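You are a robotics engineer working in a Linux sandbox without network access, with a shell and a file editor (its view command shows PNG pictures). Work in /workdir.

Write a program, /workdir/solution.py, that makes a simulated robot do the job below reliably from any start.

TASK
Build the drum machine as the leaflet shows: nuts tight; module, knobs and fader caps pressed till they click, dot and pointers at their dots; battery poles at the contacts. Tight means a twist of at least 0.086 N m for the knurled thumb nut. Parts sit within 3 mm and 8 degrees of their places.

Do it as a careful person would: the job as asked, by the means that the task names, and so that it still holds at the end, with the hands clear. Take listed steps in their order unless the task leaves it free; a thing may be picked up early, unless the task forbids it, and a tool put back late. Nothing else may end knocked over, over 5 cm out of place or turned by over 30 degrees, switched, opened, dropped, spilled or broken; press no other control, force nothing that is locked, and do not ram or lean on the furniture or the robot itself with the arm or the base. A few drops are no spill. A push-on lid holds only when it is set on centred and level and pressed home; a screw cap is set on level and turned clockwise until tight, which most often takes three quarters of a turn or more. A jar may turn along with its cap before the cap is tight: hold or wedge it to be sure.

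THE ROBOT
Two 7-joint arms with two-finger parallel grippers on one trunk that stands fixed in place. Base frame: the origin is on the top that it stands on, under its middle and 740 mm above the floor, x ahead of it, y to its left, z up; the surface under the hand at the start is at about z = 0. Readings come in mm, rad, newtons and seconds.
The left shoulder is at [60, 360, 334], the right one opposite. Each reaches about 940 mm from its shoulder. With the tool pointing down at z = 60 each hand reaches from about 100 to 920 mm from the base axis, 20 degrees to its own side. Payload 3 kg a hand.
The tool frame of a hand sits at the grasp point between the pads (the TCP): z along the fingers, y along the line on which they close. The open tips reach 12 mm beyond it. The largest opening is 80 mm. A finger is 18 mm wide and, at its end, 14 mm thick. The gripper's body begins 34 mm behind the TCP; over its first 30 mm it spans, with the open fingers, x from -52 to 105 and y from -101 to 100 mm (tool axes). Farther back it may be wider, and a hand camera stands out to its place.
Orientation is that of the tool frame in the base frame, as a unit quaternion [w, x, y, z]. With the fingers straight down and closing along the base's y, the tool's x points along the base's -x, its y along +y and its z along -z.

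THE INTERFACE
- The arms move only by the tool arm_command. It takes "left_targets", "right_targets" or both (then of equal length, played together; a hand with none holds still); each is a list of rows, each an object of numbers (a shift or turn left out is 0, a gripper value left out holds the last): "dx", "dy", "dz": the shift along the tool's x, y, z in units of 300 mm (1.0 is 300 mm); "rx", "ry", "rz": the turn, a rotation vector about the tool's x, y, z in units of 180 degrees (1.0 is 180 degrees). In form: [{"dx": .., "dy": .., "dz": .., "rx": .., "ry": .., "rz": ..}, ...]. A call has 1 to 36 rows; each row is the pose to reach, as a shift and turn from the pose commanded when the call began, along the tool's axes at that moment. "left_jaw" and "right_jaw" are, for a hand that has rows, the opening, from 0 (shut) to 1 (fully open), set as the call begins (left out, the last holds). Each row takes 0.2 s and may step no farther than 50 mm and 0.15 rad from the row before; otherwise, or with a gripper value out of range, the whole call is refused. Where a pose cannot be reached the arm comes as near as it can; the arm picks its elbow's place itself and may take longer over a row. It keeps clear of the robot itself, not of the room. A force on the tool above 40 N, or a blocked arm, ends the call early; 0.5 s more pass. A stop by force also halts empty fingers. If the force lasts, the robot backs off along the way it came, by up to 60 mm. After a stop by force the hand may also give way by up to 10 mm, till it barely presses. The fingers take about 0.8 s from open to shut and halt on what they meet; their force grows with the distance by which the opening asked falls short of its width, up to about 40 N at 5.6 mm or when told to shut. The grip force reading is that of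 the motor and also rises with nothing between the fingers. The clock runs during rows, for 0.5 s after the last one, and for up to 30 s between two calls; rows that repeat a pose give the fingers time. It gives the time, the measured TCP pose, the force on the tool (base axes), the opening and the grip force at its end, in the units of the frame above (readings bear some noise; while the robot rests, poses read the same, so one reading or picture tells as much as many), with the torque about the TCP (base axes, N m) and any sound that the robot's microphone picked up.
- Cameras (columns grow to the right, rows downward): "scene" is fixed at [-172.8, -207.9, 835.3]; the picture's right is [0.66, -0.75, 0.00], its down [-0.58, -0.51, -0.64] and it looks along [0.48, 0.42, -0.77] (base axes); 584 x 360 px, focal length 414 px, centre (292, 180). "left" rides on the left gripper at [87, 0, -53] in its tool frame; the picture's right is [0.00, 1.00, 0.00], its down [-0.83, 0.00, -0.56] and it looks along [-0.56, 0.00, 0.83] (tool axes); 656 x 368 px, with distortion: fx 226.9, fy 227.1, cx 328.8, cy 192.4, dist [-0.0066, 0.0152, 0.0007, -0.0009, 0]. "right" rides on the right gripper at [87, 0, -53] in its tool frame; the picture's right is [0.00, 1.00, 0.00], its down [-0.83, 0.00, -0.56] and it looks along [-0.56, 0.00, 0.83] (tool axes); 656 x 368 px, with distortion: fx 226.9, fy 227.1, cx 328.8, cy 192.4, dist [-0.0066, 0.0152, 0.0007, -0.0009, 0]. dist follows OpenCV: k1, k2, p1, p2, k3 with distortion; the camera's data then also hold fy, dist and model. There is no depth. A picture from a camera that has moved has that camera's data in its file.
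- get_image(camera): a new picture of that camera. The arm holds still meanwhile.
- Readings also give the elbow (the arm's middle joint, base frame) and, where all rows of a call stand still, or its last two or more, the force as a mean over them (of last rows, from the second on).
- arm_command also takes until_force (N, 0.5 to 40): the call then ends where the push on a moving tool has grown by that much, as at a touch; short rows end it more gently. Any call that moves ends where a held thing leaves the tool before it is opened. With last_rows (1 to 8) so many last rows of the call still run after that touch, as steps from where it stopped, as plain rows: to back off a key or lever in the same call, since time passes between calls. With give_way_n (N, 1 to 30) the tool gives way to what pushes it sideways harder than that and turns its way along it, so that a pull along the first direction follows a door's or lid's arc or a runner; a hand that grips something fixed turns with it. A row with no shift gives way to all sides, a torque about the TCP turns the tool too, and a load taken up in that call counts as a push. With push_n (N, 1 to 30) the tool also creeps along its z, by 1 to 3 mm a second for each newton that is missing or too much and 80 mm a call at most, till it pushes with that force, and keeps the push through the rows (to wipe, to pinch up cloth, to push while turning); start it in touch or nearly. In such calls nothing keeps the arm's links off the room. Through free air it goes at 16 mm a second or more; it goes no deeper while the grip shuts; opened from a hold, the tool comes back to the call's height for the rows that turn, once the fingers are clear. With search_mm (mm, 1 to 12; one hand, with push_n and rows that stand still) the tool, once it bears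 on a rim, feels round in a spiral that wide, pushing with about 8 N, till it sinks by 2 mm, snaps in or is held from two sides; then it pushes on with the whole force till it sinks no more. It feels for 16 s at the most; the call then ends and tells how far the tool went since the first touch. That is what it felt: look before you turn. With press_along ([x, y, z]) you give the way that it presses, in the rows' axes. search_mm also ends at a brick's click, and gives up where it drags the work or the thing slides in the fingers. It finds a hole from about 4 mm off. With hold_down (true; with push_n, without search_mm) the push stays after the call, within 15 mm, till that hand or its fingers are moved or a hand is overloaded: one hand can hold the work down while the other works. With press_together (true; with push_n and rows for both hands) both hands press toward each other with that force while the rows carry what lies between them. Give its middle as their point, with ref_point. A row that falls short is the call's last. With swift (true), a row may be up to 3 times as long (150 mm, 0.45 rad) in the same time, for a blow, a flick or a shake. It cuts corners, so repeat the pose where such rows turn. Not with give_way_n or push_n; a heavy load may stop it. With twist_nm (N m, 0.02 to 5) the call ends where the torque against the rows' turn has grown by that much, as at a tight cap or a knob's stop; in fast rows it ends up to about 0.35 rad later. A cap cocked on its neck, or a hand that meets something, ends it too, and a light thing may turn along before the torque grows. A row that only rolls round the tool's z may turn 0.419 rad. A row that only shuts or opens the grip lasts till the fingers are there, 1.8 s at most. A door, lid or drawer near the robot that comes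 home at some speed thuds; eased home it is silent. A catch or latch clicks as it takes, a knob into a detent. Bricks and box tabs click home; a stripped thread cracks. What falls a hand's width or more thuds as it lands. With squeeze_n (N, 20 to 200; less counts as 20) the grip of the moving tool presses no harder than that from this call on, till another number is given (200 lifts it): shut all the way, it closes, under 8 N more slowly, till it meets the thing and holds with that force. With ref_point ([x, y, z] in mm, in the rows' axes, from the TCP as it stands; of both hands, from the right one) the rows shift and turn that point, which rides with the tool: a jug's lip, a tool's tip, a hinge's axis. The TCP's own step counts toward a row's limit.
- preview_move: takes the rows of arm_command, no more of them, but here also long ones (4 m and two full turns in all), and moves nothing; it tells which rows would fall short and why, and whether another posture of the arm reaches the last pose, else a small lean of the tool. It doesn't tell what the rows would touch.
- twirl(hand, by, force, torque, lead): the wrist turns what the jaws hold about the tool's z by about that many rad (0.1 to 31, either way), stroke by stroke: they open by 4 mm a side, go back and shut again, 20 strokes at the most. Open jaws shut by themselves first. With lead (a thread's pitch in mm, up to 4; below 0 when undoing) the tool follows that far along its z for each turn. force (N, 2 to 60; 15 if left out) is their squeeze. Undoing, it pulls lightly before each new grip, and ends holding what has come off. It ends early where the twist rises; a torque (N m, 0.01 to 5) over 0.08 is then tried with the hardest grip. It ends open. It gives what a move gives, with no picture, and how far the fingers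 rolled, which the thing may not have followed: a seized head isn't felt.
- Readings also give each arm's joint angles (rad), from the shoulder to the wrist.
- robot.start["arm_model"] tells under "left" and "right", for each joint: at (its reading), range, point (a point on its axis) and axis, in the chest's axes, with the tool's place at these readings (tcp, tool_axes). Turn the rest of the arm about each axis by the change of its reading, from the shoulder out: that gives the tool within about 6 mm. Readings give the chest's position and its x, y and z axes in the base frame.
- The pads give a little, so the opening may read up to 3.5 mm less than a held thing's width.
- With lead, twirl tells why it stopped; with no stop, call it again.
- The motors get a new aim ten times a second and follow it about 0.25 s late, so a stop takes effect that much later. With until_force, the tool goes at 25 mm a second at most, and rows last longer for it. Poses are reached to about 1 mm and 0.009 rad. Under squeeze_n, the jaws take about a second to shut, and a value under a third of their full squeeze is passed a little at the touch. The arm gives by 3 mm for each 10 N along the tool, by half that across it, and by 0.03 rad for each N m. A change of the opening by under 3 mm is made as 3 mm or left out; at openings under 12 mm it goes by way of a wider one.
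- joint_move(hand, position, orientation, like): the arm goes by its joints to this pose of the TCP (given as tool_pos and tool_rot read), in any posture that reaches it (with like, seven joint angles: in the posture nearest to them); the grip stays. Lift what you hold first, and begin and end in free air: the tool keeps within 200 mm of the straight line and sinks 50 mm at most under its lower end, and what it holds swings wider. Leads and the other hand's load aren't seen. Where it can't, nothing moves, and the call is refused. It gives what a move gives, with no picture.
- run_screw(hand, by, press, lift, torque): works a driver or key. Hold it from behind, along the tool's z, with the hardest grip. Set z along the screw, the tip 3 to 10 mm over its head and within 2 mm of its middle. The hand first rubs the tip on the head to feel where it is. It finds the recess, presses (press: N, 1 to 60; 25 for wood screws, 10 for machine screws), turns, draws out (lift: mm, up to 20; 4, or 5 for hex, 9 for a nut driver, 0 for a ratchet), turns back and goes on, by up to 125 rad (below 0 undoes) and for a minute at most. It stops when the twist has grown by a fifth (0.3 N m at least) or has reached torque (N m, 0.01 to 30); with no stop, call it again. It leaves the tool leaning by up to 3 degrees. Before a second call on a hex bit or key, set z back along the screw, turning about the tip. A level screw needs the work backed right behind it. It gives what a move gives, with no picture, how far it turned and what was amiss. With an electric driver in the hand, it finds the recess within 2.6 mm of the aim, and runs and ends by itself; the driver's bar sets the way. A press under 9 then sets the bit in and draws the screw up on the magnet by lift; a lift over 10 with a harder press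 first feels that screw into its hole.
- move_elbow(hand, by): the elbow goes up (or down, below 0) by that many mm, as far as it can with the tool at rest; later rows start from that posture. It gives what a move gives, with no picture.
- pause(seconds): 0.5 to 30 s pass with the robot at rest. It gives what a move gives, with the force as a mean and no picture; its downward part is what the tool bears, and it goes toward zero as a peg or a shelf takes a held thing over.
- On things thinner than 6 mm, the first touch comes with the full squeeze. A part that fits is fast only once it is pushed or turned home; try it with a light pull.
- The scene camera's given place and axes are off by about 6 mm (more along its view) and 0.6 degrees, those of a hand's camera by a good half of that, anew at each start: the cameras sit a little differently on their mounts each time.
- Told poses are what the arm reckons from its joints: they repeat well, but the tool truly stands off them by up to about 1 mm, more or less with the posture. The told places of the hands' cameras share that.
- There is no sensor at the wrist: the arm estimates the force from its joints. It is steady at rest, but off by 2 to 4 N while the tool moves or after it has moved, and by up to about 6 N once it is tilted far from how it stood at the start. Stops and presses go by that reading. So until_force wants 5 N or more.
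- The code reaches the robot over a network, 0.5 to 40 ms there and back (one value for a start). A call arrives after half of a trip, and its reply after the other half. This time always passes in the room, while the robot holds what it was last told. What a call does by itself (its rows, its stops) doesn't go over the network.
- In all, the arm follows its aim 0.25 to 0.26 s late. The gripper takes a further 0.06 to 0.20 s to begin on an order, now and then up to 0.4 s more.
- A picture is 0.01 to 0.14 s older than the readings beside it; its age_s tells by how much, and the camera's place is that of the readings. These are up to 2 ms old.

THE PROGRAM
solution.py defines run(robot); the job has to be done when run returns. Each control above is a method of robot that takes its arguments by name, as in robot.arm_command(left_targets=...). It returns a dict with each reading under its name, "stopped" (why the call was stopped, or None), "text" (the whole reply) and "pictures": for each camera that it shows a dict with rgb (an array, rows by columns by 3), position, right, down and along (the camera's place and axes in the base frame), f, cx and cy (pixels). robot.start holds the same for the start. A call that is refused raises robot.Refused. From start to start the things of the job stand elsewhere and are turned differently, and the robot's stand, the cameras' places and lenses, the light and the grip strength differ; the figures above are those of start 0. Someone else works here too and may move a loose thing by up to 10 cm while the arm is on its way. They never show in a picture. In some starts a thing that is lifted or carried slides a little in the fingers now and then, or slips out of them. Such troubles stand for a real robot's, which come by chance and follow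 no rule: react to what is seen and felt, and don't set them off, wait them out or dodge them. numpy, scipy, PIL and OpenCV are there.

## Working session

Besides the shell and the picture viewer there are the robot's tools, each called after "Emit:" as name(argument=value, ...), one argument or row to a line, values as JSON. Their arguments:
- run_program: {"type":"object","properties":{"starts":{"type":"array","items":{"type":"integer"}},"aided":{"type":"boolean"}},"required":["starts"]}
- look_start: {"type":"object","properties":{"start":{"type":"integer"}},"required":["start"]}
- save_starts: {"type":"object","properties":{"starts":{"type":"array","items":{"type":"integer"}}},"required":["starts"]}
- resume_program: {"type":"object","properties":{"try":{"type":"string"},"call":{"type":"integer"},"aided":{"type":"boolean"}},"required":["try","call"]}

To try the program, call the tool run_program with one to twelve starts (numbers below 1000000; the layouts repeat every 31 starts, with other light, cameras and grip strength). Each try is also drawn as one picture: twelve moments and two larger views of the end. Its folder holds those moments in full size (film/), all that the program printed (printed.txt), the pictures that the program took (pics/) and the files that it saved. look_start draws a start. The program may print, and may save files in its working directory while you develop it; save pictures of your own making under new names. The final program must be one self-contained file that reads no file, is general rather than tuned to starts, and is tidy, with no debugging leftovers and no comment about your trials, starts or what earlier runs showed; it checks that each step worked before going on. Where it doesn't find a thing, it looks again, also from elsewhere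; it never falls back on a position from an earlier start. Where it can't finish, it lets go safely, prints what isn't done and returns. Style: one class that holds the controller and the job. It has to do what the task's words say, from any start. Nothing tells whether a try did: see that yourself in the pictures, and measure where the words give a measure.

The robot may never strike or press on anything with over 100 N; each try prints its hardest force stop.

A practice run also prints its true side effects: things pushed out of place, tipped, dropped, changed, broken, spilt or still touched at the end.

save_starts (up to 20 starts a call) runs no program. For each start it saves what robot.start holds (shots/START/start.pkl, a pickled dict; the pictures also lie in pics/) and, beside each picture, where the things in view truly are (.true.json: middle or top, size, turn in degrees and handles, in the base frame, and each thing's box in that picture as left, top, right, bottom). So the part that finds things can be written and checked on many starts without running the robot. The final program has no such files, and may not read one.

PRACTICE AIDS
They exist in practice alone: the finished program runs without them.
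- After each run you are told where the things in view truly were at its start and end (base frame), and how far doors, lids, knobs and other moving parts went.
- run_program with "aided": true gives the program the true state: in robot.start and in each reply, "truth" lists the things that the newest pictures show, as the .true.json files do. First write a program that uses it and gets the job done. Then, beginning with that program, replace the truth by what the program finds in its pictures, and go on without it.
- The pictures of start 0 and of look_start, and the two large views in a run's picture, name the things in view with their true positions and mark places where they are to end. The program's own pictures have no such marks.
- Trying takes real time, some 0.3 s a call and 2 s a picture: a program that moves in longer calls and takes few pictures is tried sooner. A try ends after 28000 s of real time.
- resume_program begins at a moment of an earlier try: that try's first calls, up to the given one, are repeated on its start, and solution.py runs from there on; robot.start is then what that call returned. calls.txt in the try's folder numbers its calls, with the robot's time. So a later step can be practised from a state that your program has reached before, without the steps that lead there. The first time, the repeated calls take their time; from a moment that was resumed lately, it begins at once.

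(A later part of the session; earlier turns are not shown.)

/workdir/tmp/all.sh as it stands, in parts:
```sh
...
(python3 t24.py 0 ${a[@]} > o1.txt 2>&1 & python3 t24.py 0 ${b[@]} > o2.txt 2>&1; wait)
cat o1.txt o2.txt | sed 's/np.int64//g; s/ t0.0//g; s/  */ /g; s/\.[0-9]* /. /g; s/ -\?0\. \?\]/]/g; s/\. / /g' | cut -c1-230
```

View /workdir/tmp/a.png

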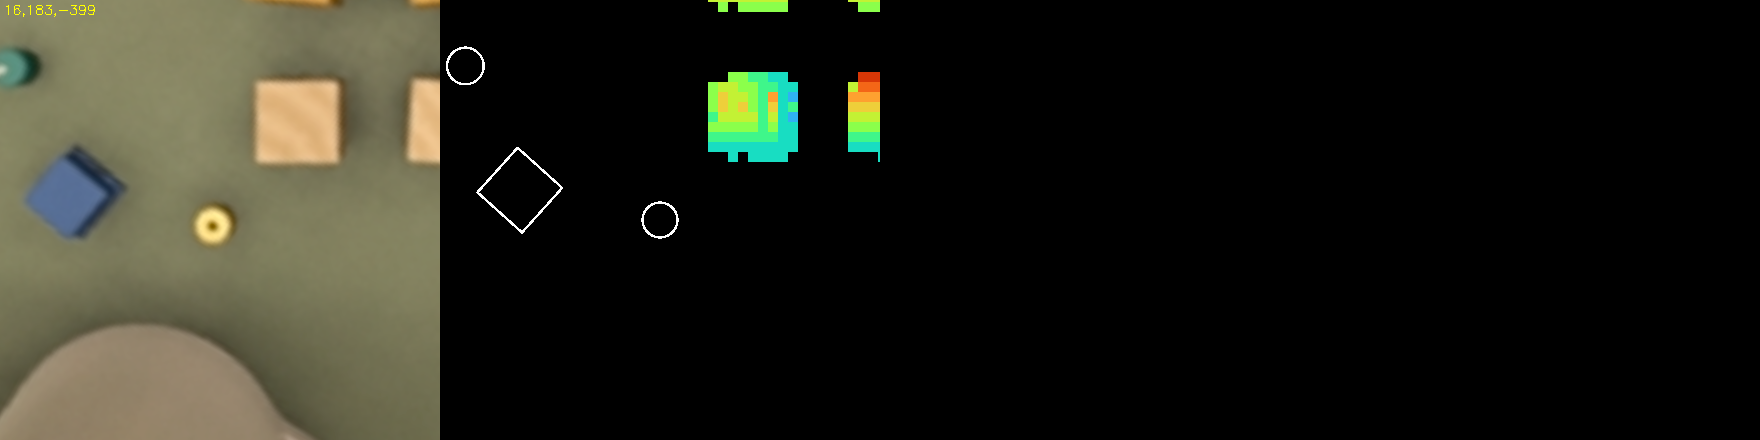

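```bash
cd /workdir && ./build.sh dev/xlib.py dev/full.py && cat dev/base.py && (cd tmp; export OPENBLAS_NUM_THREADS=1; nohup nice -n 19 python3 t24.py 0 $(seq 0 30) > all13.txt 2>&1 &) ; cat lg.sh dg.sh sm.sh
```

```text
2428 solution.py


import pickle, time, traceback
np.set_printoptions(precision=2, suppress=True, linewidth=220)


class Spy:
    def __init__(self, robot):
        self.inner = robot

    def __getattr__(self, name):
        return getattr(self.inner, name)

    def get_image(self, **k):
        self.last = self.inner.get_image(**k)
        return self.last


class Dev(DrumMachineBuilder):
    def __init__(self, robot):
        self.f = open('log.txt', 'w'); self.pics = []; self.tag = ''; self.t0 = time.time(); self.ncall = 0
        self.truth = robot.start.get('truth')
        super().__init__(Spy(robot))

    def log(self, *a):
        print(*a, file=self.f, flush=True)

    def show(self, pose):
        tilt = np.degrees(np.arccos(np.clip(abs(pose[2, 2]), 0, 1)))
        return f"{pose[:3, 3]} y{self._yaw(pose):.1f} t{tilt:.1f}"

    def _call(self, control, **arguments):
        t = time.time()
        hand = arguments.get('hand') or ('left' if 'left_targets' in arguments else 'right')
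        opts = {k: (len(v) if k.endswith('targets') else (round(v * 80, 1) if k.endswith('jaw') else v)) for k, v in arguments.items() if k not in ('hand', 'orientation', 'like', 'position')}
        try:
            r = super()._call(control, **arguments)
        except self.Trouble as e:
            self.log('   REFUSED', control, opts, e); raise
        self.ncall += 1
        extra = ' | '.join(l for l in r['text'].split('\n') if not l.startswith(('left_', 'right_', 'chest', 'clock', 'left joints', 'right joints', 'truth')))
        self.log(f"  #{self.ncall} {control[:5]} {hand[0]} {opts} -> {self.show(self._tool(hand))} F{r[hand+'_force']} T{r[hand+'_torque']} w{r[hand+'_width']} g{r[hand+'_grip_force']} q{self._joints(hand)} t{r['clock']:.0f} r{time.time()-t:.1f}", ('STOP ' + str(r['stopped'])) if r['stopped'] else '', extra)
        return r

    def _snap(self, camera):
        view = super()._snap(camera)
        self.ncall += 1
        self.truth = self.robot.last.get('truth')
        keep = SimpleNamespace(**{k: v for k, v in vars(view).items() if k not in ('rgb', 'light')}); keep.tag = self.tag; keep.truth = self.truth
        keep.mount = self.mount[camera].copy(); keep.case = None
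        keep.joints = {h: self._joints(h) for h in HANDS}; keep.tools = {h: self._tool(h) for h in HANDS}
        view.index = keep.index = len(self.pics)
        self.log(f"  #{self.ncall} pic {len(self.pics)} {camera} {self.tag}")
        self.pics.append(keep)
        if len(self.pics) % 25 == 0: self.save()
        return view

    def save(self):
        pickle.dump(self.pics, open('meta.pkl', 'wb'))

    def main(self):
        self.build()


def run(robot):
    job = JOB(robot)
    try:
        job.main()
    except Exception:
        job.log(traceback.format_exc()); print(traceback.format_exc()[-120:])
    finally:
        job.log('real time', round(time.time() - job.t0), 'cpu', round(time.process_time()), 'calls', job.ncall)
        job.save()


JOB = Dev
#!/bin/bash
# ./lg.sh RUN START : a run's log without joints/torques
d=$(ls -d /workdir/runs/$1_start${2:-*} | tail -1); echo $d
sed -E "s/ q\[[^]]*\]//; s/ T\[[^]]*\]//; s/'(left|right)_targets': /n/; s/'(left|right)_jaw'/jaw/; s/arm_c //; s/ r[0-9]+\.[0-9]//; s/; the commanded pose is now the measured one//g; s/'until_force'/uf/; s/ t0\.[0-4]//; s/ +/ /g; s/stopped: [^|]*//; s/\[ /[/g; s/the force on the tool changed by as much as was asked[^|]*/TOUCH /; s/ \(the readings are from after the stop\)//" $d/log.txt
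#!/bin/bash
# ./dg.sh RUN START : digest of a run
./lg.sh $1 $2 | awk 'f||/^STEP/{f=1;print}' | grep -v '^ #\|^ fit\|RELAY\|ALIGNED\|HOLD\|HELD\|MOVED\|HOVER\|TRUTH drum m\|^SEARCH' | sed -E 's/@.*//; s/cpu [0-9.]+$//; s/ astray//; s/real [0-9]+ call/c/' | cut -c1-${W:-130}
#!/bin/bash
# ./sm.sh RUN START.. : what went unusually in a run
r=$1; shift
for s in "$@"; do echo "== $s"; ./lg.sh $r $s | awk '/^STEP/{st=$2" "$3; if(st==last) next; last=st; n++; tm=$5} /TROUBLE|SLIP|RELAY|GONE|NEW|MOVED|REFUSED|Error|FOUND.*None|VERIFY.*BAD|out of reach|thud|crack|SEARCH/{print "["st"] "$0} /real time/{print "last step", st, tm, $0}' | cut -c1-${W:-170}; done
```

Emit:
run_program(
  starts=[117,119,121,101],
  aided=true,
)

```text
start 117: the program ran to its end; ended at 1216 s after 703 calls; force stops 0; side effects: none; picture: runs/041_start117/film.png
truly, at the start (base frame, mm): drum machine case middle [295.0, 320.0, 26.0], turned -111.0 degrees; square battery middle [484.0, 619.0, 9.0], turned -43.0 degrees; red drum pad middle [111.0, -58.0, 9.0], turned 54.0 degrees; blue drum pad middle [84.0, 167.0, 9.0], turned -123.0 degrees; yellow drum pad middle [226.0, 43.0, 9.0], turned -116.0 degrees; blue drum pad middle [489.0, 204.0, 9.0], turned -89.0 degrees; yellow drum pad middle [519.0, -3.0, 9.0], turned 99.0 degrees; red drum pad middle [285.0, 121.0, 9.0], turned 34.0 degrees; face plate middle [217.0, 617.0, 9.0], turned -38.0 degrees; sound module middle [455.0, 332.0, 8.0], turned -110.0 degrees; knurled thumb nut middle [433.0, -90.0, 6.0], turned -85.0 degrees; knurled thumb nut middle [242.0, -30.0, 6.0], turned -14.0 degrees; knurled thumb nut middle [354.0, -70.0, 6.0], turned -32.0 degrees; knurled thumb nut middle [257.0, -83.0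, 6.0], turned 56.0 degrees; black pointer knob middle [355.0, 132.0, 9.0], turned -66.0 degrees; teal pointer knob middle [321.0, -23.0, 9.0], turned -85.0 degrees
truly, at the end (base frame, mm): drum machine case middle [295.0, 320.0, 26.0], turned -111.0 degrees; red drum pad middle [262.0, 286.0, 37.0], turned 69.0 degrees; blue drum pad middle [293.0, 366.0, 37.0], turned -111.0 degrees; yellow drum pad middle [278.0, 326.0, 37.0], turned -111.0 degrees; blue drum pad middle [235.0, 342.0, 37.0], turned 69.0 degrees; yellow drum pad middle [219.0, 303.0, 37.0], turned 159.0 degrees; red drum pad middle [250.0, 383.0, 37.0], turned -111.0 degrees; face plate middle [295.0, 320.0, 45.0], turned -111.0 degrees; knurled thumb nut middle [433.0, -90.0, 6.0], turned -85.0 degrees; knurled thumb nut middle [398.0, 379.0, 45.0], turned 3.0 degrees; knurled thumb nut middle [221.0, 123.0, 9.0], turned -2.0 degrees; knurled thumb nut middle [192.0, 261.0, 45.0], turned 108.0 degrees; black pointer knob middle [355.0, 132.0, 9.0], turned -66.0 degrees; teal pointer knob middle [321.0, -23.0, 9.0], turned -85.0 degrees; black pointer knob middle [303.0, 33.0, 9.0], turned -35.0 degrees; teal pointer knob middle [401.0, -14.0, 9.0], turned 103.0 degrees
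ubles')
                                        ^^^^^^^^^^^^^^^^^^^^^^^^^^^^^^^^^^^^^^^
RuntimeError: too many troubles

start 119: the program ran to its end; ended at 1537 s after 839 calls; force stops 1, the hardest at 40 N; side effects: none; picture: runs/041_start119/film.png
truly, at the start (base frame, mm): drum machine case middle [308.0, 101.0, 26.0], turned -85.0 degrees; square battery middle [438.0, 400.0, 9.0], turned -113.0 degrees; red drum pad middle [478.0, 75.0, 9.0], turned 168.0 degrees; blue drum pad middle [170.0, -302.0, 9.0], turned -103.0 degrees; yellow drum pad middle [243.0, -183.0, 9.0], turned 163.0 degrees; blue drum pad middle [101.0, 87.0, 9.0], turned -136.0 degrees; yellow drum pad middle [374.0, -66.0, 9.0], turned 112.0 degrees; red drum pad middle [109.0, -159.0, 9.0], turned 51.0 degrees; face plate middle [267.0, 375.0, 9.0], turned -156.0 degrees; sound module middle [578.0, 363.0, 8.0], turned 33.0 degrees; knurled thumb nut middle [231.0, -81.0, 6.0], turned 20.0 degrees; knurled thumb nut middle [450.0, 140.0, 6.0], turned 93.0 degrees; knurled thumb nut middle [460.0, 9.0, 6.0], turned 58.0 degrees; knurled thumb nut middle [400.0, -146.0, 6.0], turned 92.0 degrees; black pointer knob middle [457.0, -34.0, 9.0], turned -61.0 degrees; teal pointer knob middle [358.0, -133.0, 9.0], turned -47.0 degrees
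truly, at the end (base frame, mm): drum machine case middle [306.0, 97.0, 26.0], turned -85.0 degrees; square battery middle [332.0, 132.0, 27.0], turned -85.0 degrees; red drum pad middle [292.0, 53.0, 37.0], turned -85.0 degrees; blue drum pad middle [242.0, 92.0, 37.0], turned -175.0 degrees; yellow drum pad middle [246.0, 49.0, 37.0], turned -175.0 degrees; blue drum pad middle [284.0, 139.0, 37.0], turned -175.0 degrees; yellow drum pad middle [288.0, 96.0, 37.0], turned -175.0 degrees; red drum pad middle [239.0, 135.0, 37.0], turned 95.0 degrees; face plate middle [307.0, 97.0, 45.0], turned -85.0 degrees; sound module middle [339.0, 54.0, 25.0], turned -84.0 degrees; knurled thumb nut middle [223.0, 182.0, 45.0], turned 36.0 degrees; knurled thumb nut middle [373.0, 195.0, 45.0], turned 80.0 degrees; knurled thumb nut middle [389.0, 12.0, 45.0], turned 126.0 degrees; knurled thumb nut middle [239.0, -1.0, 45.0], turned 52.0 degrees; black pointer knob middle [369.0, 157.0, 49.0], turned -87.0 degrees; teal pointer knob middle [372.0, 121.0, 49.0], turned -93.0 degrees

start 121: the program ran to its end; ended at 1651 s after 922 calls; force stops 0; side effects: none; picture: runs/041_start121/film.png
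truly, at the start (base frame, mm): drum machine case middle [264.0, 126.0, 26.0], turned -6.0 degrees; square battery middle [452.0, 216.0, 9.0], turned 97.0 degrees; red drum pad middle [292.0, -97.0, 9.0], turned -107.0 degrees; blue drum pad middle [53.0, -248.0, 9.0], turned -108.0 degrees; yellow drum pad middle [224.0, -129.0, 9.0], turned 156.0 degrees; blue drum pad middle [366.0, -116.0, 9.0], turned 4.0 degrees; yellow drum pad middle [535.0, -262.0, 9.0], turned -6.0 degrees; red drum pad middle [439.0, 47.0, 9.0], turned -91.0 degrees; face plate middle [317.0, 409.0, 9.0], turned -58.0 degrees; sound module middle [468.0, 117.0, 8.0], turned 115.0 degrees; knurled thumb nut middle [439.0, -18.0, 6.0], turned -171.0 degrees; knurled thumb nut middle [473.0, -150.0, 6.0], turned 160.0 degrees; knurled thumb nut middle [379.0, -186.0, 6.0], turned -132.0 degrees; knurled thumb nut middle [349.0, -273.0, 6.0], turned 149.0 degrees; black pointer knob middle [240.0, -28.0, 9.0], turned -81.0 degrees; teal pointer knob middle [420.0, -229.0, 9.0], turned -62.0 degrees
truly, at the end (base frame, mm): drum machine case middle [263.0, 123.0, 26.0], turned -6.0 degrees; red drum pad middle [213.0, 64.0, 37.0], turned -96.0 degrees; blue drum pad middle [256.0, 60.0, 37.0], turned -96.0 degrees; yellow drum pad middle [299.0, 55.0, 37.0], turned 174.0 degrees; blue drum pad middle [218.0, 110.0, 37.0], turned -6.0 degrees; yellow drum pad middle [261.0, 105.0, 37.0], turned 84.0 degrees; red drum pad middle [304.0, 101.0, 37.0], turned -96.0 degrees; face plate middle [263.0, 124.0, 45.0], turned -6.0 degrees; knurled thumb nut middle [179.0, 208.0, 45.0], turned -165.0 degrees; knurled thumb nut middle [346.0, 39.0, 45.0], turned -166.0 degrees; knurled thumb nut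 middle [362.0, 188.0, 45.0], turned -129.0 degrees; knurled thumb nut middle [163.0, 58.0, 45.0], turned 118.0 degrees; black pointer knob middle [288.0, 189.0, 49.0], turned -2.0 degrees; teal pointer knob middle [252.0, 193.0, 49.0], turned -7.0 degrees; black pointer knob middle [216.0, 196.0, 49.0], turned -6.0 degrees; teal pointer knob middle [324.0, 185.0, 49.0], turned -7.0 degrees

start 101: the program ran to its end; ended at 1166 s after 635 calls; force stops 0; side effects: none; picture: runs/041_start101/film.png
truly, at the start (base frame, mm): drum machine case middle [314.0, -88.0, 26.0], turned -91.0 degrees; square battery middle [442.0, 108.0, 9.0], turned 35.0 degrees; red drum pad middle [158.0, -498.0, 9.0], turned 155.0 degrees; blue drum pad middle [158.0, -216.0, 9.0], turned 27.0 degrees; yellow drum pad middle [239.0, -250.0, 9.0], turned 107.0 degrees; blue drum pad middle [202.0, -311.0, 9.0], turned -135.0 degrees; yellow drum pad middle [396.0, -403.0, 9.0], turned -99.0 degrees; red drum pad middle [453.0, -111.0, 9.0], turned -127.0 degrees; face plate middle [257.0, 243.0, 9.0], turned -75.0 degrees; sound module middle [649.0, 184.0, 8.0], turned 140.0 degrees; knurled thumb nut middle [471.0, -51.0, 6.0], turned -110.0 degrees; knurled thumb nut middle [351.0, -448.0, 6.0], turned 90.0 degrees; knurled thumb nut middle [581.0, -410.0, 6.0], turned 35.0 degrees; black pointer knob middle [362.0, -244.0, 9.0], turned -162.0 degrees; teal pointer knob middle [366.0, -312.0, 9.0], turned -176.0 degrees; black pointer knob middle [409.0, -277.0, 9.0], turned -159.0 degrees
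truly, at the end (base frame, mm): drum machine case middle [313.0, -86.0, 26.0], turned -91.0 degrees; blue drum pad middle [296.0, -43.0, 37.0], turned 89.0 degrees; yellow drum pad middle [249.0, -128.0, 37.0], turned 89.0 degrees; blue drum pad middle [249.0, -85.0, 37.0], turned -91.0 degrees; yellow drum pad middle [295.0, -86.0, 37.0], turned -1.0 degrees; red drum pad middle [295.0, -129.0, 37.0], turned 179.0 degrees; face plate middle [313.0, -86.0, 45.0], turned -91.0 degrees; knurled thumb nut middle [386.0, -180.0, 45.0], turned -78.0 degrees; knurled thumb nut middle [240.0, 7.0, 45.0], turned 87.0 degrees; knurled thumb nut middle [236.0, -177.0, 45.0], turned 20.0 degrees; knurled thumb nut middle [390.0, 4.0, 45.0], turned 72.0 degrees; black pointer knob middle [381.0, -106.0, 49.0], turned -95.0 degrees; teal pointer knob middle [381.0, -70.0, 49.0], turned -86.0 degrees; black pointer knob middle [382.0, -34.0, 49.0], turned -92.0 degrees; teal pointer knob middle [380.0, -142.0, 49.0], turned -90.0 degrees; fader cap middle [303.0, 1.0, 47.0], turned -91.0 degrees
```

```bash
cd /workdir; W=230 ./sm.sh 041 117 119 121 101 | grep -v MOVED | uniq; cat tmp/all13.txt | sed 's/np.int64//g; s/ t0.0//g; s/  */ /g; s/\.[0-9]* /. /g; s/ -\?0\. \?\]/]/g; s/\. / /g' | grep -E "TROUBLE|LEEWAY|case" | cut -c1-200
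```

```text
== 117
[]  REFUSED joint_move {} joint_move was refused: it found no way there; nothing moved
[0 module] RELAY left module
[1 battery] RELAY left battery
[2 pad]  REFUSED joint_move {} joint_move was refused: it found no way there; nothing moved
[2 pad] TROUBLE attempt the pad does not sit right @ ['_verify', '_verify', '_misgive']
[2 pad] RELAY right pad
[2 pad] TROUBLE attempt the pad has to be taken anew @ ['_deliver', '_deliver']
[2 pad]  REFUSED joint_move {} joint_move was refused: it found no way there; nothing moved
[2 pad]  #199 l {n18} -> [437.4 464.4 129.1] y-154.5 t19.4 F[0.0, 0.4, -2.4] w27.8 g28.8 t348 left hand out of reach, approached as far as the arm can: row 12 (row 12: the arm would meet the robot's body; short by 12.0 mm and 0.08
[2 pad] TROUBLE attempt the left hand did not arrive: it fell short @ ['_deliver', '_deliver', '_view_from', '_travel', '_cover', '_follow', '_expect_at']
[2 pad] RELAY left pad
[2 pad] TROUBLE attempt the pad has to be taken anew @ ['_deliver', '_deliver']
[2 pad] TROUBLE attempt neither hand can bring the pad to its seat @ ['_fetch']
[2 pad]  REFUSED joint_move {} joint_move was refused: it found no way there; nothing moved
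[7 pad] RELAY left pad
[8 plate]  REFUSED arm_command {n2} the plate slipped out of the fingers
[8 plate] TROUBLE attempt the plate slipped out of the fingers @ ['_fetch', '_pick_up', '_pick_up', '_line', '_play', '_call', '_call']
[8 plate] SLIP plate from [216.67 616.82] at [234.3 639.5 94.8]
[8 plate] SEARCH ('plate', 'cream') [('left', np.float64(234.3), np.float64(639.5), 300.0)]
[8 plate] RELAY left plate
[8 plate]  REFUSED joint_move {} joint_move was refused: it found no way there; nothing moved
[11 nut] RELAY right nut
[11 nut]  REFUSED joint_move {} the nut slipped out of the fingers
[11 nut] TROUBLE attempt the nut slipped out of the fingers @ ['_deliver', '_deliver', '_view_from', '_take_over', '_park', '_travel', '_cover', '_swing', '_call', '_call']
[11 nut] SLIP nut from [259.52 -19.34] at [259.3 -19.9 89.8]
[11 nut] SEARCH ('nut', 'yellow') [('right', np.float64(259.4), np.float64(-20.3), 300.0)]
[11 nut] NEW nut yellow [376.48 -63.82] 0.77
[11 nut] RELAY right nut
[11 nut] TROUBLE attempt there is no room to set the nut down @ ['_fetch', '_right', '_put_aside', '_set_down', '_set_down']
[11 nut] RELAY right nut
[11 nut] TROUBLE attempt the nut has to be taken anew @ ['_deliver', '_deliver']
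[11 nut]  if self.troubles > self.MAXTROUBLE: raise RuntimeError('too many troubles')
[11 nut] RuntimeError: too many troubles
last step 11 nut t1085 real time 1711 cpu 103 calls 693
== 119
[0 module] RELAY left module
[3 pad] TROUBLE attempt the fingers did not shut on the pad @ ['_fetch', '_pick_up', '_pick_up', '_grasp', '_grasp']
[3 pad] GONE pad yellow [373.92 -66.68]
[3 pad] NEW pad yellow [452.46 -93.32] 0.87
[5 pad] RELAY left pad
[6 pad]  #220 l {uf: 12, n4, jaw: 76.5} -> [168.6 -285.7 30.2] y-158.6 t28.7 F[-1.4, 1.5, 0.5] w76.0 g0.0 t369 left hand out of reach, approached as far as the arm can: row 3 (row 3: the arm would meet the robot's body; short by 6
[6 pad] TROUBLE attempt the left hand did not arrive: it fell short @ ['_fetch', '_pick_up', '_pick_up', '_grasp', '_grasp', '_expect_at']
[6 pad] TROUBLE attempt neither hand can bring the pad to its seat @ ['_fetch']
[6 pad]  #262 l {uf: 12, n4, jaw: 42.0} -> [175.7 -282.3 21. ] y-103.4 t26.6 F[-1.6, 1.6, -0.6] w42.2 g0.0 t431 left hand out of reach, approached as far as the arm can: row 3 (row 3: the arm would meet the robot's body; short by 
[6 pad] RELAY left pad
[6 pad]  REFUSED joint_move {} the pad slipped out of the fingers
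[6 pad] TROUBLE attempt the pad slipped out of the fingers @ ['_fetch', '_set_down', '_set_down', '_view_from', '_travel', '_cover', '_swing', '_call', '_call']
[6 pad] SLIP pad from [170.1 -299.91] at [261.8 -216.9 92.6]
[6 pad] SEARCH ('pad', 'blue') [('left', np.float64(261.8), np.float64(-216.9), 300.0)]
[6 pad] NEW pad blue [232.99 -276.77] 0.92
[6 pad] RELAY left pad
[6 pad] TROUBLE attempt the left hand did not arrive: stopped in row 3 (left hand): TOUCH 
[6 pad]  REFUSED joint_move {} joint_move was refused: it found no way there; nothing moved
[6 pad] TROUBLE attempt the left hand did not arrive: stopped in row 3 (left hand): TOUCH 
[6 pad] RELAY left pad
[6 pad] TROUBLE attempt the pad has to be taken anew @ ['_deliver', '_deliver']
[6 pad] RELAY left pad
[6 pad]  REFUSED joint_move {} joint_move was refused: it found no way there; nothing moved
[6 pad] RELAY left pad
[18 cap] RELAY right cap
last step 18 cap t1486 real time 2348 cpu 117 calls 835
== 121
[0 module] RELAY left module
[1 battery] RELAY right battery
[1 battery] TROUBLE attempt the battery does not go into its seat @ ['_insert', '_insert']
[1 battery] RELAY right battery
[1 battery] TROUBLE attempt the battery has to be taken anew @ ['_deliver', '_deliver']
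[6 pad]  REFUSED joint_move {} joint_move was refused: it found no way there; nothing moved
[6 pad] TROUBLE attempt the left hand did not arrive: stopped in row 5 (left hand): the arm was blocked (arm near the robot's body) @ ['_fetch', '_hover', '_hover', '_view_from', '_travel', '_cover', '_follow', '_expect_at']
[6 pad]  #224 l {n5} -> [43.7 -188.1 101.6] y-97.1 t9.0 F[-3.1, 1.0, -4.1] w22.1 g0.0 t371 left hand out of reach, approached as far as the arm can: row 4 (row 4: the arm would meet the robot's body; short by 8.0 mm and 0.087 rad)
[6 pad]  REFUSED joint_move {} joint_move was refused: it found no way there; nothing moved
[6 pad]  #241 l {n18} -> [-6.8 -115.6 104.3] y94.3 t1.9 F[-2.9, 0.6, -2.3] w22.1 g0.0 t405 left hand out of reach, approached as far as the arm can: row 17 (row 17: the arm would meet the robot's body; short by 2.0 mm and 0.07 rad
[6 pad]  REFUSED joint_move {} joint_move was refused: it found no way there; nothing moved
[6 pad]  #243 l {n4} -> [-6.8 -115.7 104.2] y94.3 t1.9 F[-2.8, 0.7, -2.3] w22.1 g0.1 t408 left hand out of reach, approached as far as the arm can: row 1 (row 1: the arm would meet the robot's body; short by 36.0 mm and 0.07 rad) 
[6 pad] TROUBLE attempt neither hand can bring the pad to its seat @ ['_fetch']
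[6 pad]  REFUSED joint_move {} joint_move was refused: it found no way there; nothing moved
[6 pad]  #245 l {n13} -> [-6.8 -115.7 104.2] y94.3 t1.9 F[-2.8, 0.5, -2.3] w22.1 g0.1 t418 left hand out of reach, approached as far as the arm can: row 1 (row 1: the arm would meet the robot's body; short by 7.0 mm and 0.07 rad) 
[6 pad] TROUBLE attempt neither hand can bring the pad to its seat @ ['_fetch']
[6 pad] RELAY right pad
[6 pad]  REFUSED joint_move {} joint_move was refused: it found no way there; nothing moved
[8 plate] RELAY left plate
[12 nut] RELAY left nut
[16 knob] RELAY left knob
[18 cap] RELAY right cap
last step 18 cap t1596 real time 2423 cpu 120 calls 916
== 101
[0 module] RELAY left module
[1 battery] TROUBLE attempt the battery does not sit right @ ['_verify', '_verify', '_misgive']
[5 pad] RELAY right pad
[5 pad] TROUBLE attempt there is no room to set the pad down @ ['_fetch', '_set_down', '_set_down']
[6 pad] RELAY left pad
[9 nut] NEW knob black [543.35 -313.9 ] 0.61
[9 nut] TROUBLE attempt the right hand has no clear way @ ['_deliver', '_deliver', '_view_from', '_travel', '_route']
[12 nut] RELAY left nut
[16 knob] RELAY right knob
[16 knob] TROUBLE attempt the knob does not turn to its dot @ ['_point', '_point']
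last step 18 cap t1134 real time 1872 cpu 69 calls 635
0 lrrrrrrrrlrrrrrrrrr case [319 280.] y-90 cpu 19
1 lllllrrrrrrllllllll case [319 84.] y-89 cpu 24
2 rrrrrrrrrlrrrrrrlrr case [319 285.] y-90 cpu 33
3 lrrrrlllllllrllllrr case [316 92.] y-90 cpu 19
4 llllllrrrrrlllllllr case [269 87.] y-171 cpu 14
5 llllllllrrrlrrrrlll case [310 31.] y-90 cpu 16
6 rrllllrlrrrrlrrrrrr case [230 91.] y4 cpu 23
7 rrrrrrrlllllrrrrrrr case [319 166.] y-90 cpu 22
8 lllrrlllrrllllllrrr case [314 -88.] y-90 cpu 28
9 llrrrrrrrrrlrrrllrr case [209 112.] y-147 cpu 43
10 rrrrrrrrrlrrrrrrrrr case [319 284.] y-89 cpu 32
11 rrrlrrlllllrrrrrlrl case [312 95.] y-91 cpu 21
12 rrrrrrrrllrrrllllrr case [322 280.] y-89 cpu 44
13 llrrrrrlrrrlrrrrrrl case [301 84.] y-93 cpu 14
14 rrrllrrlllllrrrrrrr case [316 106.] y-90 cpu 14
15 llrrrrllrrrlrrrrrrr case [306 95.] y-89 cpu 18
 16 nut yellow LEEWAY TROUBLE no relay [array([ 183.53, -398.57])]
16 llrrllllrlll!llllll case [309 -26.] y-82 cpu 17
17 lllllrllrrllllrllll case [ 319 -115.] y-89 cpu 32
18 rlrrrrllrllllllllrr case [270 84.] y-90 cpu 24
19 llllrrllrrrlrrlllrr case [319 84.] y-89 cpu 27
20 llllllrrrrrlllrrlll case [276 20.] y-177 cpu 15
21 rrlllrllrrrllllllll case [348 -11.] y-174 cpu 24
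22 lllrrrrrllrlllllllr case [271 127.] y-156 cpu 24
23 llllllllllllrrrrlrr case [293 63.] y-88 cpu 18
 24 pad blue TROUBLE no seating
24 rrr!rrrrllrrlrrrrlr case [295 320.] y-110 cpu 34
25 llllllllrrrrlllllll case [360 83.] y-179 cpu 20
 26 pad blue LEEWAY RELAY left [ 169 -300.] y78 grip [18 0 18 ] y180 t27 w42 c8.4/12 -> [ 360 -200.] y78 [r2] [l2r] [r1] [l2r tilt27] [l1 tilt26] [l1] left cost 2 pick [ 360 -200.] q5 0.0->0.0
26 llrrrrllrrrrrrrrrrr case [308 101.] y-84 cpu 24
27 rrrllrllrrrlrrrrlrr case [319 86.] y-90 cpu 23
 28 pad blue LEEWAY RELAY left [ 52 -248.] y66 grip [18 0 18 ] y-180 t27 w42 c8.3/12 -> [ 400 -100.] y66 [r2] [l3r] [r1] [l2r tilt26] [l2] [r2] [r1] right cost 1 pick [ 400 -100.] q5 0.0->0.0
28 rrrrrrrllrrrrrrrrrr case [263 126.] y-6 cpu 28
29 llrrlrrrllrlrrrrlrr case [332 205.] y-87 cpu 29
30 rlllllllrrrllllllll case [314 51.] y-91 cpu 18
```

```bash
cd /workdir && ./lg.sh 041 117 | awk '/^STEP 2 /{f=1} /^STEP 3 /{f=0} f' | grep -v '^ fit' | cut -c1-210 | head -130
```

```text
STEP 2 pad red t238 real 287 call 139
 HOVER left [277.77 120.93 0. ] y12.0 grip [0. 0. 23.] y-90.0 t0.0 w 42 cost 1.2
 #140 joint r {} -> [622.7 -96.1 563.9] y22.4 F[0.3, 1.6, -0.7] w29.2 g0.0 t243 
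 #141 joint r {} -> [328.5 -793.6 664.6] y-54.6 t6.1 F[0.1, 2.5, -0.3] w29.2 g0.0 t246 
 #142 joint l {} -> [534.3 466.1 431.5] y2.1 F[-1.1, 0.9, 0.1] w55.9 g0.0 t249 
 #143 joint l {} -> [277.8 121. 98.4] y-78.1 F[1.7, 0.1, -1.9] w55.9 g0.2 t251 
 #144 l {n1} -> [277.9 120.9 98.3] y-78.0 F[1.6, -0.1, -2.2] w55.9 g0.1 t252 
 #145 pic 34 left hover pad
MOVED pad red [277.77 120.93] [286.17 119.62]
 HOVER left [285.25 120.45 0. ] y33.6 grip [0. 0. 23.] y-90.0 t0.0 w 42 cost 0.4
 #146 joint l {} -> [285.6 120.4 98. ] y-56.5 F[-1.4, -0.6, -1.1] w55.9 g0.0 t256 
 #147 l {n1} -> [285.6 120.4 98.1] y-56.6 F[-1.5, -0.6, -1.0] w55.9 g0.1 t257 
 #148 pic 35 left hover pad
MOVED pad blue [488.54 202.95] [498.58 205.87]
 #149 l {uf: 12, n4, jaw: 42.0} -> [285. 120.6 23.4] y-56.1 F[-1.5, 1.4, 0.5] w41.8 g0.1 t261 
 #150 l {'squeeze_n': 200, n1, jaw: 0.0} -> [284.9 120.6 23.5] y-55.5 F[-1.3, 2.6, 1.4] w27.8 g28.9 t262 
 #151 pic 36 left grasp pad
 HELD [-0.48 -0.38 22.49] y-89.7
 #152 l {n2} -> [284.9 120.6 98.2] y-55.5 F[-1.0, 2.2, -3.5] w27.8 g28.9 t263 
 REFUSED joint_move {} joint_move was refused: it found no way there; nothing moved
 #153 joint l {} -> [308.2 145.7 164.7] y-55.6 t3.9 F[-0.9, 0.0, -1.4] w27.8 g29.3 t265 
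 #154 l {n3} -> [285.3 190.7 143.3] y-55.7 F[-1.4, 2.0, -0.4] w27.8 g28.8 t266 
 REFUSED joint_move {} joint_move was refused: it found no way there; nothing moved
 #155 l {n18} -> [377. 313.7 131.6] y-175.5 t18.2 F[1.9, 0.6, -1.6] w27.8 g29.4 t270 
 #156 l {n5} -> [319.8 383.9 130.1] y159.5 F[-0.8, 2.8, -0.6] w27.8 g29.3 t272 
 #157 l {n3} -> [249.5 383.5 84.6] y159.4 F[-1.0, 1.7, 0.5] w27.8 g29.0 t273 
 #158 l {n1} -> [249.6 383.7 84.8] y159.4 F[-0.9, 1.8, 0.1] w27.8 g29.3 t274 
 #159 pic 37 left seat pad
 HOLD pad [-0.17 -0.46 -0.41 -0. -0. -0. ]
 #160 l {uf: 12, n3} -> [251.7 383.7 63.6] y159.4 F[-0.8, 1.9, -1.6] w27.8 g29.3 t276 
 #161 l {uf: 9, n5} -> [253.1 385.2 55.2] y159.3 F[-5.7, 5.2, 10.3] w27.8 g28.7 t278 STOP stopped in row 5 (left hand): TOUCH 
 INSERTED pad foot-rest -0.8 off [1.36 1.04 3.75 0.2 -0.24 0.03]
 #162 l {n1, jaw: 32.8} -> [254.6 385.3 55. ] y159.3 F[-1.9, 1.7, -0.8] w32.9 g0.0 t280 
 #163 l {n4} -> [254.2 385.8 97.4] y159.3 F[-1.4, 2.5, -0.8] w32.9 g0.0 t282 
 #164 pic 38 left verify pad
 ONSEAT pad [1.19 3.15 2.18 0. 0. 0.38]
 TRUTH drum machine case [295.0, 320.0, 26.0] -111.0 0 [0.0, 52.0]
 TRUTH red drum pad [255.0, 384.0, 40.0] -110.0 9 [28.0, 53.0]
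TROUBLE attempt the pad does not sit right @ ['_verify', '_verify', '_misgive']
STEP 2 pad red t282 real 346 call 164
REGRIP
 #165 l {n1} -> [283.9 366.9 101.5] y159.4 t1.2 F[-2.8, 1.9, -1.4] w32.9 g0.0 t283 
 #166 joint l {} -> [324.4 315.7 97.5] y159.0 F[-0.2, 3.6, -0.8] w32.9 g0.0 t284 
 #167 joint l {} -> [346.5 464.9 231.1] y-159.9 F[-0.5, 0.1, 1.5] w32.9 g0.2 t287 
 #168 joint l {} -> [283.3 727.6 719. ] y54.5 t5.0 F[-0.1, 1.4, -1.9] w32.9 g0.1 t291 
 #169 joint r {} -> [510.9 -242.8 598.9] y2.2 F[0.2, 1.8, 1.0] w29.2 g0.0 t296 
 #170 joint r {} -> [323.7 341.4 158.8] y65.2 t11.8 F[-0.5, 0.3, -1.1] w29.2 g0.1 t298 
 #171 r {n3} -> [252.2 382.7 98.3] y68.9 F[1.8, 2.0, 1.4] w29.2 g0.0 t300 
 #172 r {n1} -> [251.8 382.7 98.3] y69.0 F[1.0, 1.6, 1.3] w29.2 g0.0 t301 
 #173 pic 39 right regrip pad
 ONSEAT pad [2.45 -0.94 5.69 0. 0. -5.24]
 #174 r {uf: 12, n3, jaw: 35.0} -> [251.6 381.4 56.4] y63.6 F[0.3, 2.8, 2.0] w35.1 g0.1 t304 
 #175 r {'squeeze_n': 200, n1, jaw: 0.0} -> [251.6 381.5 56.7] y63.6 F[0.2, 3.3, 2.4] w27.8 g29.1 t304 
 #176 pic 40 right grasp pad
 HELD [0.46 0.05 23.2 ] y179.8
 #177 r {n4} -> [252.2 381.7 97. ] y63.6 F[0.6, 1.0, -0.9] w27.8 g29.0 t306 
RELAY right pad
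 #178 l {n1} -> [286.6 744.6 708.9] y54.3 t6.3 F[0.1, 2.3, -0.6] w32.9 g0.0 t309 
 #179 r {n3} -> [294.5 349.9 111.6] y46.4 t3.6 F[-0.3, 1.9, -0.3] w27.8 g29.1 t311 
 #180 joint r {} -> [371.1 327.1 167.4] y27.1 F[-0.9, 0.8, -1.9] w27.8 g29.1 t313 
 #181 joint r {} -> [459. 299.8 98. ] y0.1 F[1.1, 1.6, 0.6] w27.8 g28.9 t314 
 #182 r {n1} -> [459.1 299.6 98.2] y0.1 F[1.2, 1.4, 0.8] w27.8 g28.6 t315 
 #183 pic 41 right setdown
MOVED pad blue [498.58 205.87] [489.63 200.83]
 #184 r {uf: 12, n2} -> [459.2 299. 32.7] y0.1 F[0.2, 1.0, 0.1] w27.8 g29.2 t318 
 #185 r {uf: 8, n6} -> [459.7 299.9 28.1] y-0.0 F[-0.6, 1.2, -0.6] w27.8 g29.1 t320 STOP stopped in row 6 (right hand): TOUCH 
 #186 r {n1, jaw: 35.8} -> [459.7 299.9 28. ] y-0.0 F[-0.4, 0.9, -1.4] w35.9 g0.1 t321 
 #187 r {n4} -> [459.4 299.5 96.6] y-0.0 F[-1.6, 2.5, 1.2] w35.9 g0.0 t322 
TROUBLE attempt the pad has to be taken anew @ ['_deliver', '_deliver']
STEP 2 pad red t322 real 398 call 187
 HOVER left [460.21 299.89 0. ] y-179.8 grip [0. 0. 23.] y180.0 t0.0 w 42 cost 0.5
 #188 joint r {} -> [654. -131.9 567.7] y-13.0 F[-0.2, 1.6, 1.0] w35.9 g0.0 t328 
 #189 joint r {} -> [319.4 -790.2 669.4] y-54.4 t6.4 F[-0.8, 0.5, -0.4] w35.9 g0.1 t330 
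 #190 joint l {} -> [505.8 431.2 212. ] y13.6 F[-0.3, 1.6, 1.1] w32.9 g0.0 t334 
 #191 joint l {} -> [459.8 300.2 97.6] y0.3 F[-0.6, 1.1, -0.2] w32.9 g0.0 t335 
 #192 l {n1} -> [459.8 300.2 97.7] y0.3 F[-0.4, 1.0, -0.2] w32.9 g0.1 t336 
 #193 pic 42 left hover pad
 #194 l {uf: 12, n4, jaw: 42.0} -> [463.5 299.9 23.1] y0.8 F[-1.4, 1.1, 0.8] w41.8 g0.0 t340 
 #195 l {'squeeze_n': 200, n1, jaw: 0.0} -> [463.5 299.9 23.3] y0.8 F[-1.4, 0.9, 0.6] w27.8 g29.0 t340 
 #196 pic 43 left grasp pad
 HELD [-0.33 0.05 22.34] y180.0
 #197 l {n2} -> [462.8 299.9 97.8] y0.8 F[-0.8, 0.5, -0.1] w27.8 g28.8 t341 
 #198 joint l {} -> [519.7 582.9 184.7] y-92.0 t31.1 F[-0.2, 1.8, -0.7] w27.8 g28.2 t344 
 REFUSED joint_move {} joint_move was refused: it found no way there; nothing moved
 REFUSED joint_move {} joint_move was refused: it found no way there; nothing moved
 #199 l {n18} -> [437.4 464.4 129.1] y-154.5 t19.4 F[0.0, 0.4, -2.4] w27.8 g28.8 t348 left hand out of reach, approached as far as the arm can: row 12 (row 12: the arm would meet the robot's body; short by 12.0
TROUBLE attempt the left hand did not arrive: it fell short @ ['_deliver', '_deliver', '_view_from', '_travel', '_cover', '_follow', '_expect_at']
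STEP 2 pad red t348 real 435 call 199
RELAY left pad
 #200 joint l {} -> [439.9 460.2 97.1] y-90.2 F[0.6, 1.5, -1.6] w27.8 g28.7 t354 
 #201 l {n1} -> [439.9 460.1 97.1] y-90.2 F[0.6, 1.5, -1.6] w27.8 g28.9 t354 
 #202 pic 44 left setdown
 #203 l {uf: 12, n2} -> [440.3 460. 32.1] y-90.2 F[-1.0, 0.2, 0.1] w27.8 g29.3 t358 
 #204 l {uf: 8, n6} -> [440.1 460.1 23.3] y-90.2 F[-2.2, 0.4, -0.9] w27.8 g28.9 t360 STOP stopped in row 6 (left hand): TOUCH 
 #205 l {n1, jaw: 35.8} -> [440.1 460.1 23.3] y-90.2 F[-2.0, 0.4, -1.5] w35.9 g0.1 t361 
 #206 l {n4} -> [439.3 459.9 96.6] y-90.2 F[-0.8, 2.4, -1.2] w35.9 g0.1 t362 
TROUBLE attempt the pad has to be taken anew @ ['_deliver', '_deliver']
STEP 2 pad red t362 real 457 call 206
 #207 joint r {} -> [339.6 -801.5 654.7] y-54.6 t5.0 F[-1.4, 2.7, 0.3] w35.9 g0.1 t365 
 #208 joint l {} -> [109.7 -56.7 115. ] y-179.9 F[0.7, 0.9, 0.0] w35.9 g0.0 t368 
 #209 l {n1} -> [109.9 -56.6 115. ] y-179.9 F[0.7, 0.9, -0.1] w35.9 g0.1 t369 
 #210 pic 45 left recover
 #211 joint l {} -> [113.5 -60.8 160.4] y-16.7 F[-0.6, 1.9, -1.1] w35.9 g0.0 t374 
 #212 joint l {} -> [109.6 -57. 114.8] y-0.0 F[-0.9, 0.1, 0.7] w35.9 g0.2 t375 
 #213 l {n1} -> [109.5 -57.3 114.9] y-0.0 F[-0.8, 0.4, 0.9] w35.9 g0.0 t376 
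 #214 pic 46 left recover
 #215 joint l {} -> [179.4 -57.1 114.9] y-0.1 F[0.8, 0.7, -1.5] w35.9 g0.1 t377 
 #216 joint l {} -> [109.7 -57.4 114.6] y90.2 F[-1.8, 1.6, -0.1] w35.9 g0.0 t383 
 #217 l {n1} -> [109.7 -57.4 114.5] y90.2 F[-1.8, 1.5, -0.1] w35.9 g0.0 t384 
 #218 pic 47 left recover
 #219 joint l {} -> [116.2 -70.4 115.9] y141.5 F[-0.4, 2.2, -1.3] w35.9 g0.1 t386 
 #220 joint l {} -> [109.8 -57.6 114.9] y-90.0 F[0.5, 3.1, -1.2] w35.9 g0.1 t390 
 #221 l {n1} -> [109.8 -57.6 114.8] y-90.1 F[0.5, 3.2, -1.2] w35.9 g0.0 t391 
 #222 pic 48 left recover
 #223 joint l {} -> [439.8 460.9 114.5] y45.0 F[-1.7, -0.1, -0.6] w35.9 g0.1 t395 
 #224 l {n1} -> [440.1 460.5 114.5] y44.9 F[-1.7, 0.0, -0.7] w35.9 g0.0 t396 
 #225 pic 49 left recover
 #226 joint l {} -> [440. 460.6 114.9] y-135.0 F[0.6, 2.3, 0.0] w35.9 g0.1 t401 
 #227 l {n1} -> [440. 460.5 114.8] y-134.8 F[0.6, 2.2, -0.1] w35.9 g0.1 t402 
 #228 pic 50 left recover
 #229 joint l {} -> [440.3 460.5 114.5] y-45.2 F[0.4, 2.3, 1.2] w35.9 g0.0 t405 
 #230 l {n1} -> [440.2 460.6 114.5] y-45.3 F[0.6, 2.3, 1.2] w35.9 g0.1 t405 
 #231 pic 51 left recover
 #232 joint l {} -> [440.2 460.3 114.7] y135.0 F[0.5, -0.4, -3.0] w35.9 g0.0 t410 
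 #233 l {n1} -> [440.2 460.2 114.7] y134.8 F[0.5, -0.3, -3.0] w35.9 g0.1 t411 
 #234 pic 52 left recover
TROUBLE attempt neither hand can bring the pad to its seat @ ['_fetch']
STEP 2 pad red t411 real 510 call 234
 #235 joint l {} -> [112.1 -57.8 114.9] y0.1 F[0.5, 0.5, -1.8] w35.9 g0.0 t415 
 #236 l {n1} -> [112.4 -57.8 115. ] y0.2 F[0.7, 0.5, -1.8] w35.9 g0.0 t416 
```

```bash
cd /workdir && grep -E "#(15[2-9]|19[6-9]|200) " runs/041_start117/log.txt | sed -E 's/ F\[[^]]*\] T\[[^]]*\]//' | cut -c1-260; sed -n 150,156p runs/041_start117/calls.txt | cut -c1-400; ls runs/041_start117 | head
```

```text
  #152 arm_c l {'left_targets': 2} -> [284.9 120.6  98.2] y-55.5 t0.2 w27.8 g28.9 q[-0.73 -0.07 -0.1   2.94 -0.03  0.27  0.18] t263 r1.2  
  #153 joint l {} -> [308.2 145.7 164.7] y-55.6 t3.9 w27.8 g29.3 q[-1.   -0.36  0.35  2.96  0.36  0.52 -0.02] t265 r1.7  
  #154 arm_c l {'left_targets': 3} -> [285.3 190.7 143.3] y-55.7 t0.3 w27.8 g28.8 q[-1.37 -0.6   1.    3.03  0.87  0.67 -0.24] t266 r2.3  
  #155 arm_c l {'left_targets': 18} -> [377.  313.7 131.6] y-175.5 t18.2 w27.8 g29.4 q[-1.39 -0.02  1.51  2.69  2.5  -0.21  0.63] t270 r5.6  
  #156 arm_c l {'left_targets': 5} -> [319.8 383.9 130.1] y159.5 t0.2 w27.8 g29.3 q[-1.16  0.24  1.4   2.65  2.64 -0.51  1.05] t272 r2.6  
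  #157 arm_c l {'left_targets': 3} -> [249.5 383.5  84.6] y159.4 t0.1 w27.8 g29.0 q[-0.96  0.15  1.29  2.87  2.59 -0.27  1.22] t273 r1.6  
  #158 arm_c l {'left_targets': 1} -> [249.6 383.7  84.8] y159.4 t0.2 w27.8 g29.3 q[-0.96  0.15  1.29  2.87  2.59 -0.27  1.22] t274 r1.1  
  #159 pic 37 left seat pad
  #196 pic 43 left grasp pad
  #197 arm_c l {'left_targets': 2} -> [462.8 299.9  97.8] y0.8 t0.2 w27.8 g28.8 q[-0.16  0.1   0.01  2.7   0.    0.34 -0.16] t341 r1.8  
  #198 joint l {} -> [519.7 582.9 184.7] y-92.0 t31.1 w27.8 g28.2 q[ 0.51  0.1   0.11  2.5   1.38 -0.    0.77] t344 r5.1  
  #199 arm_c l {'left_targets': 18} -> [437.4 464.4 129.1] y-154.5 t19.4 w27.8 g28.8 q[ 1.85  0.13 -1.3   2.83  1.1  -0.04  2.15] t348 r5.8  left hand out of reach, approached as far as the arm can: row 12 (row 12: the arm would meet the robot's body; short by
  #200 joint l {} -> [439.9 460.2  97.1] y-90.2 t0.3 w27.8 g28.7 q[ 0.33  0.07 -0.07  2.75  0.    0.31  1.83] t354 r5.7  
150 262.2 s arm_command
151 262.3 s get_image
152 263.2 s arm_command
153 264.8 s joint_move
154 266.2 s arm_command
155 270.3 s arm_command
156 271.8 s arm_command
calls.txt
film
film.png
log.txt
meta.pkl
pics
printed.txt
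solution.py
world.pkl
```

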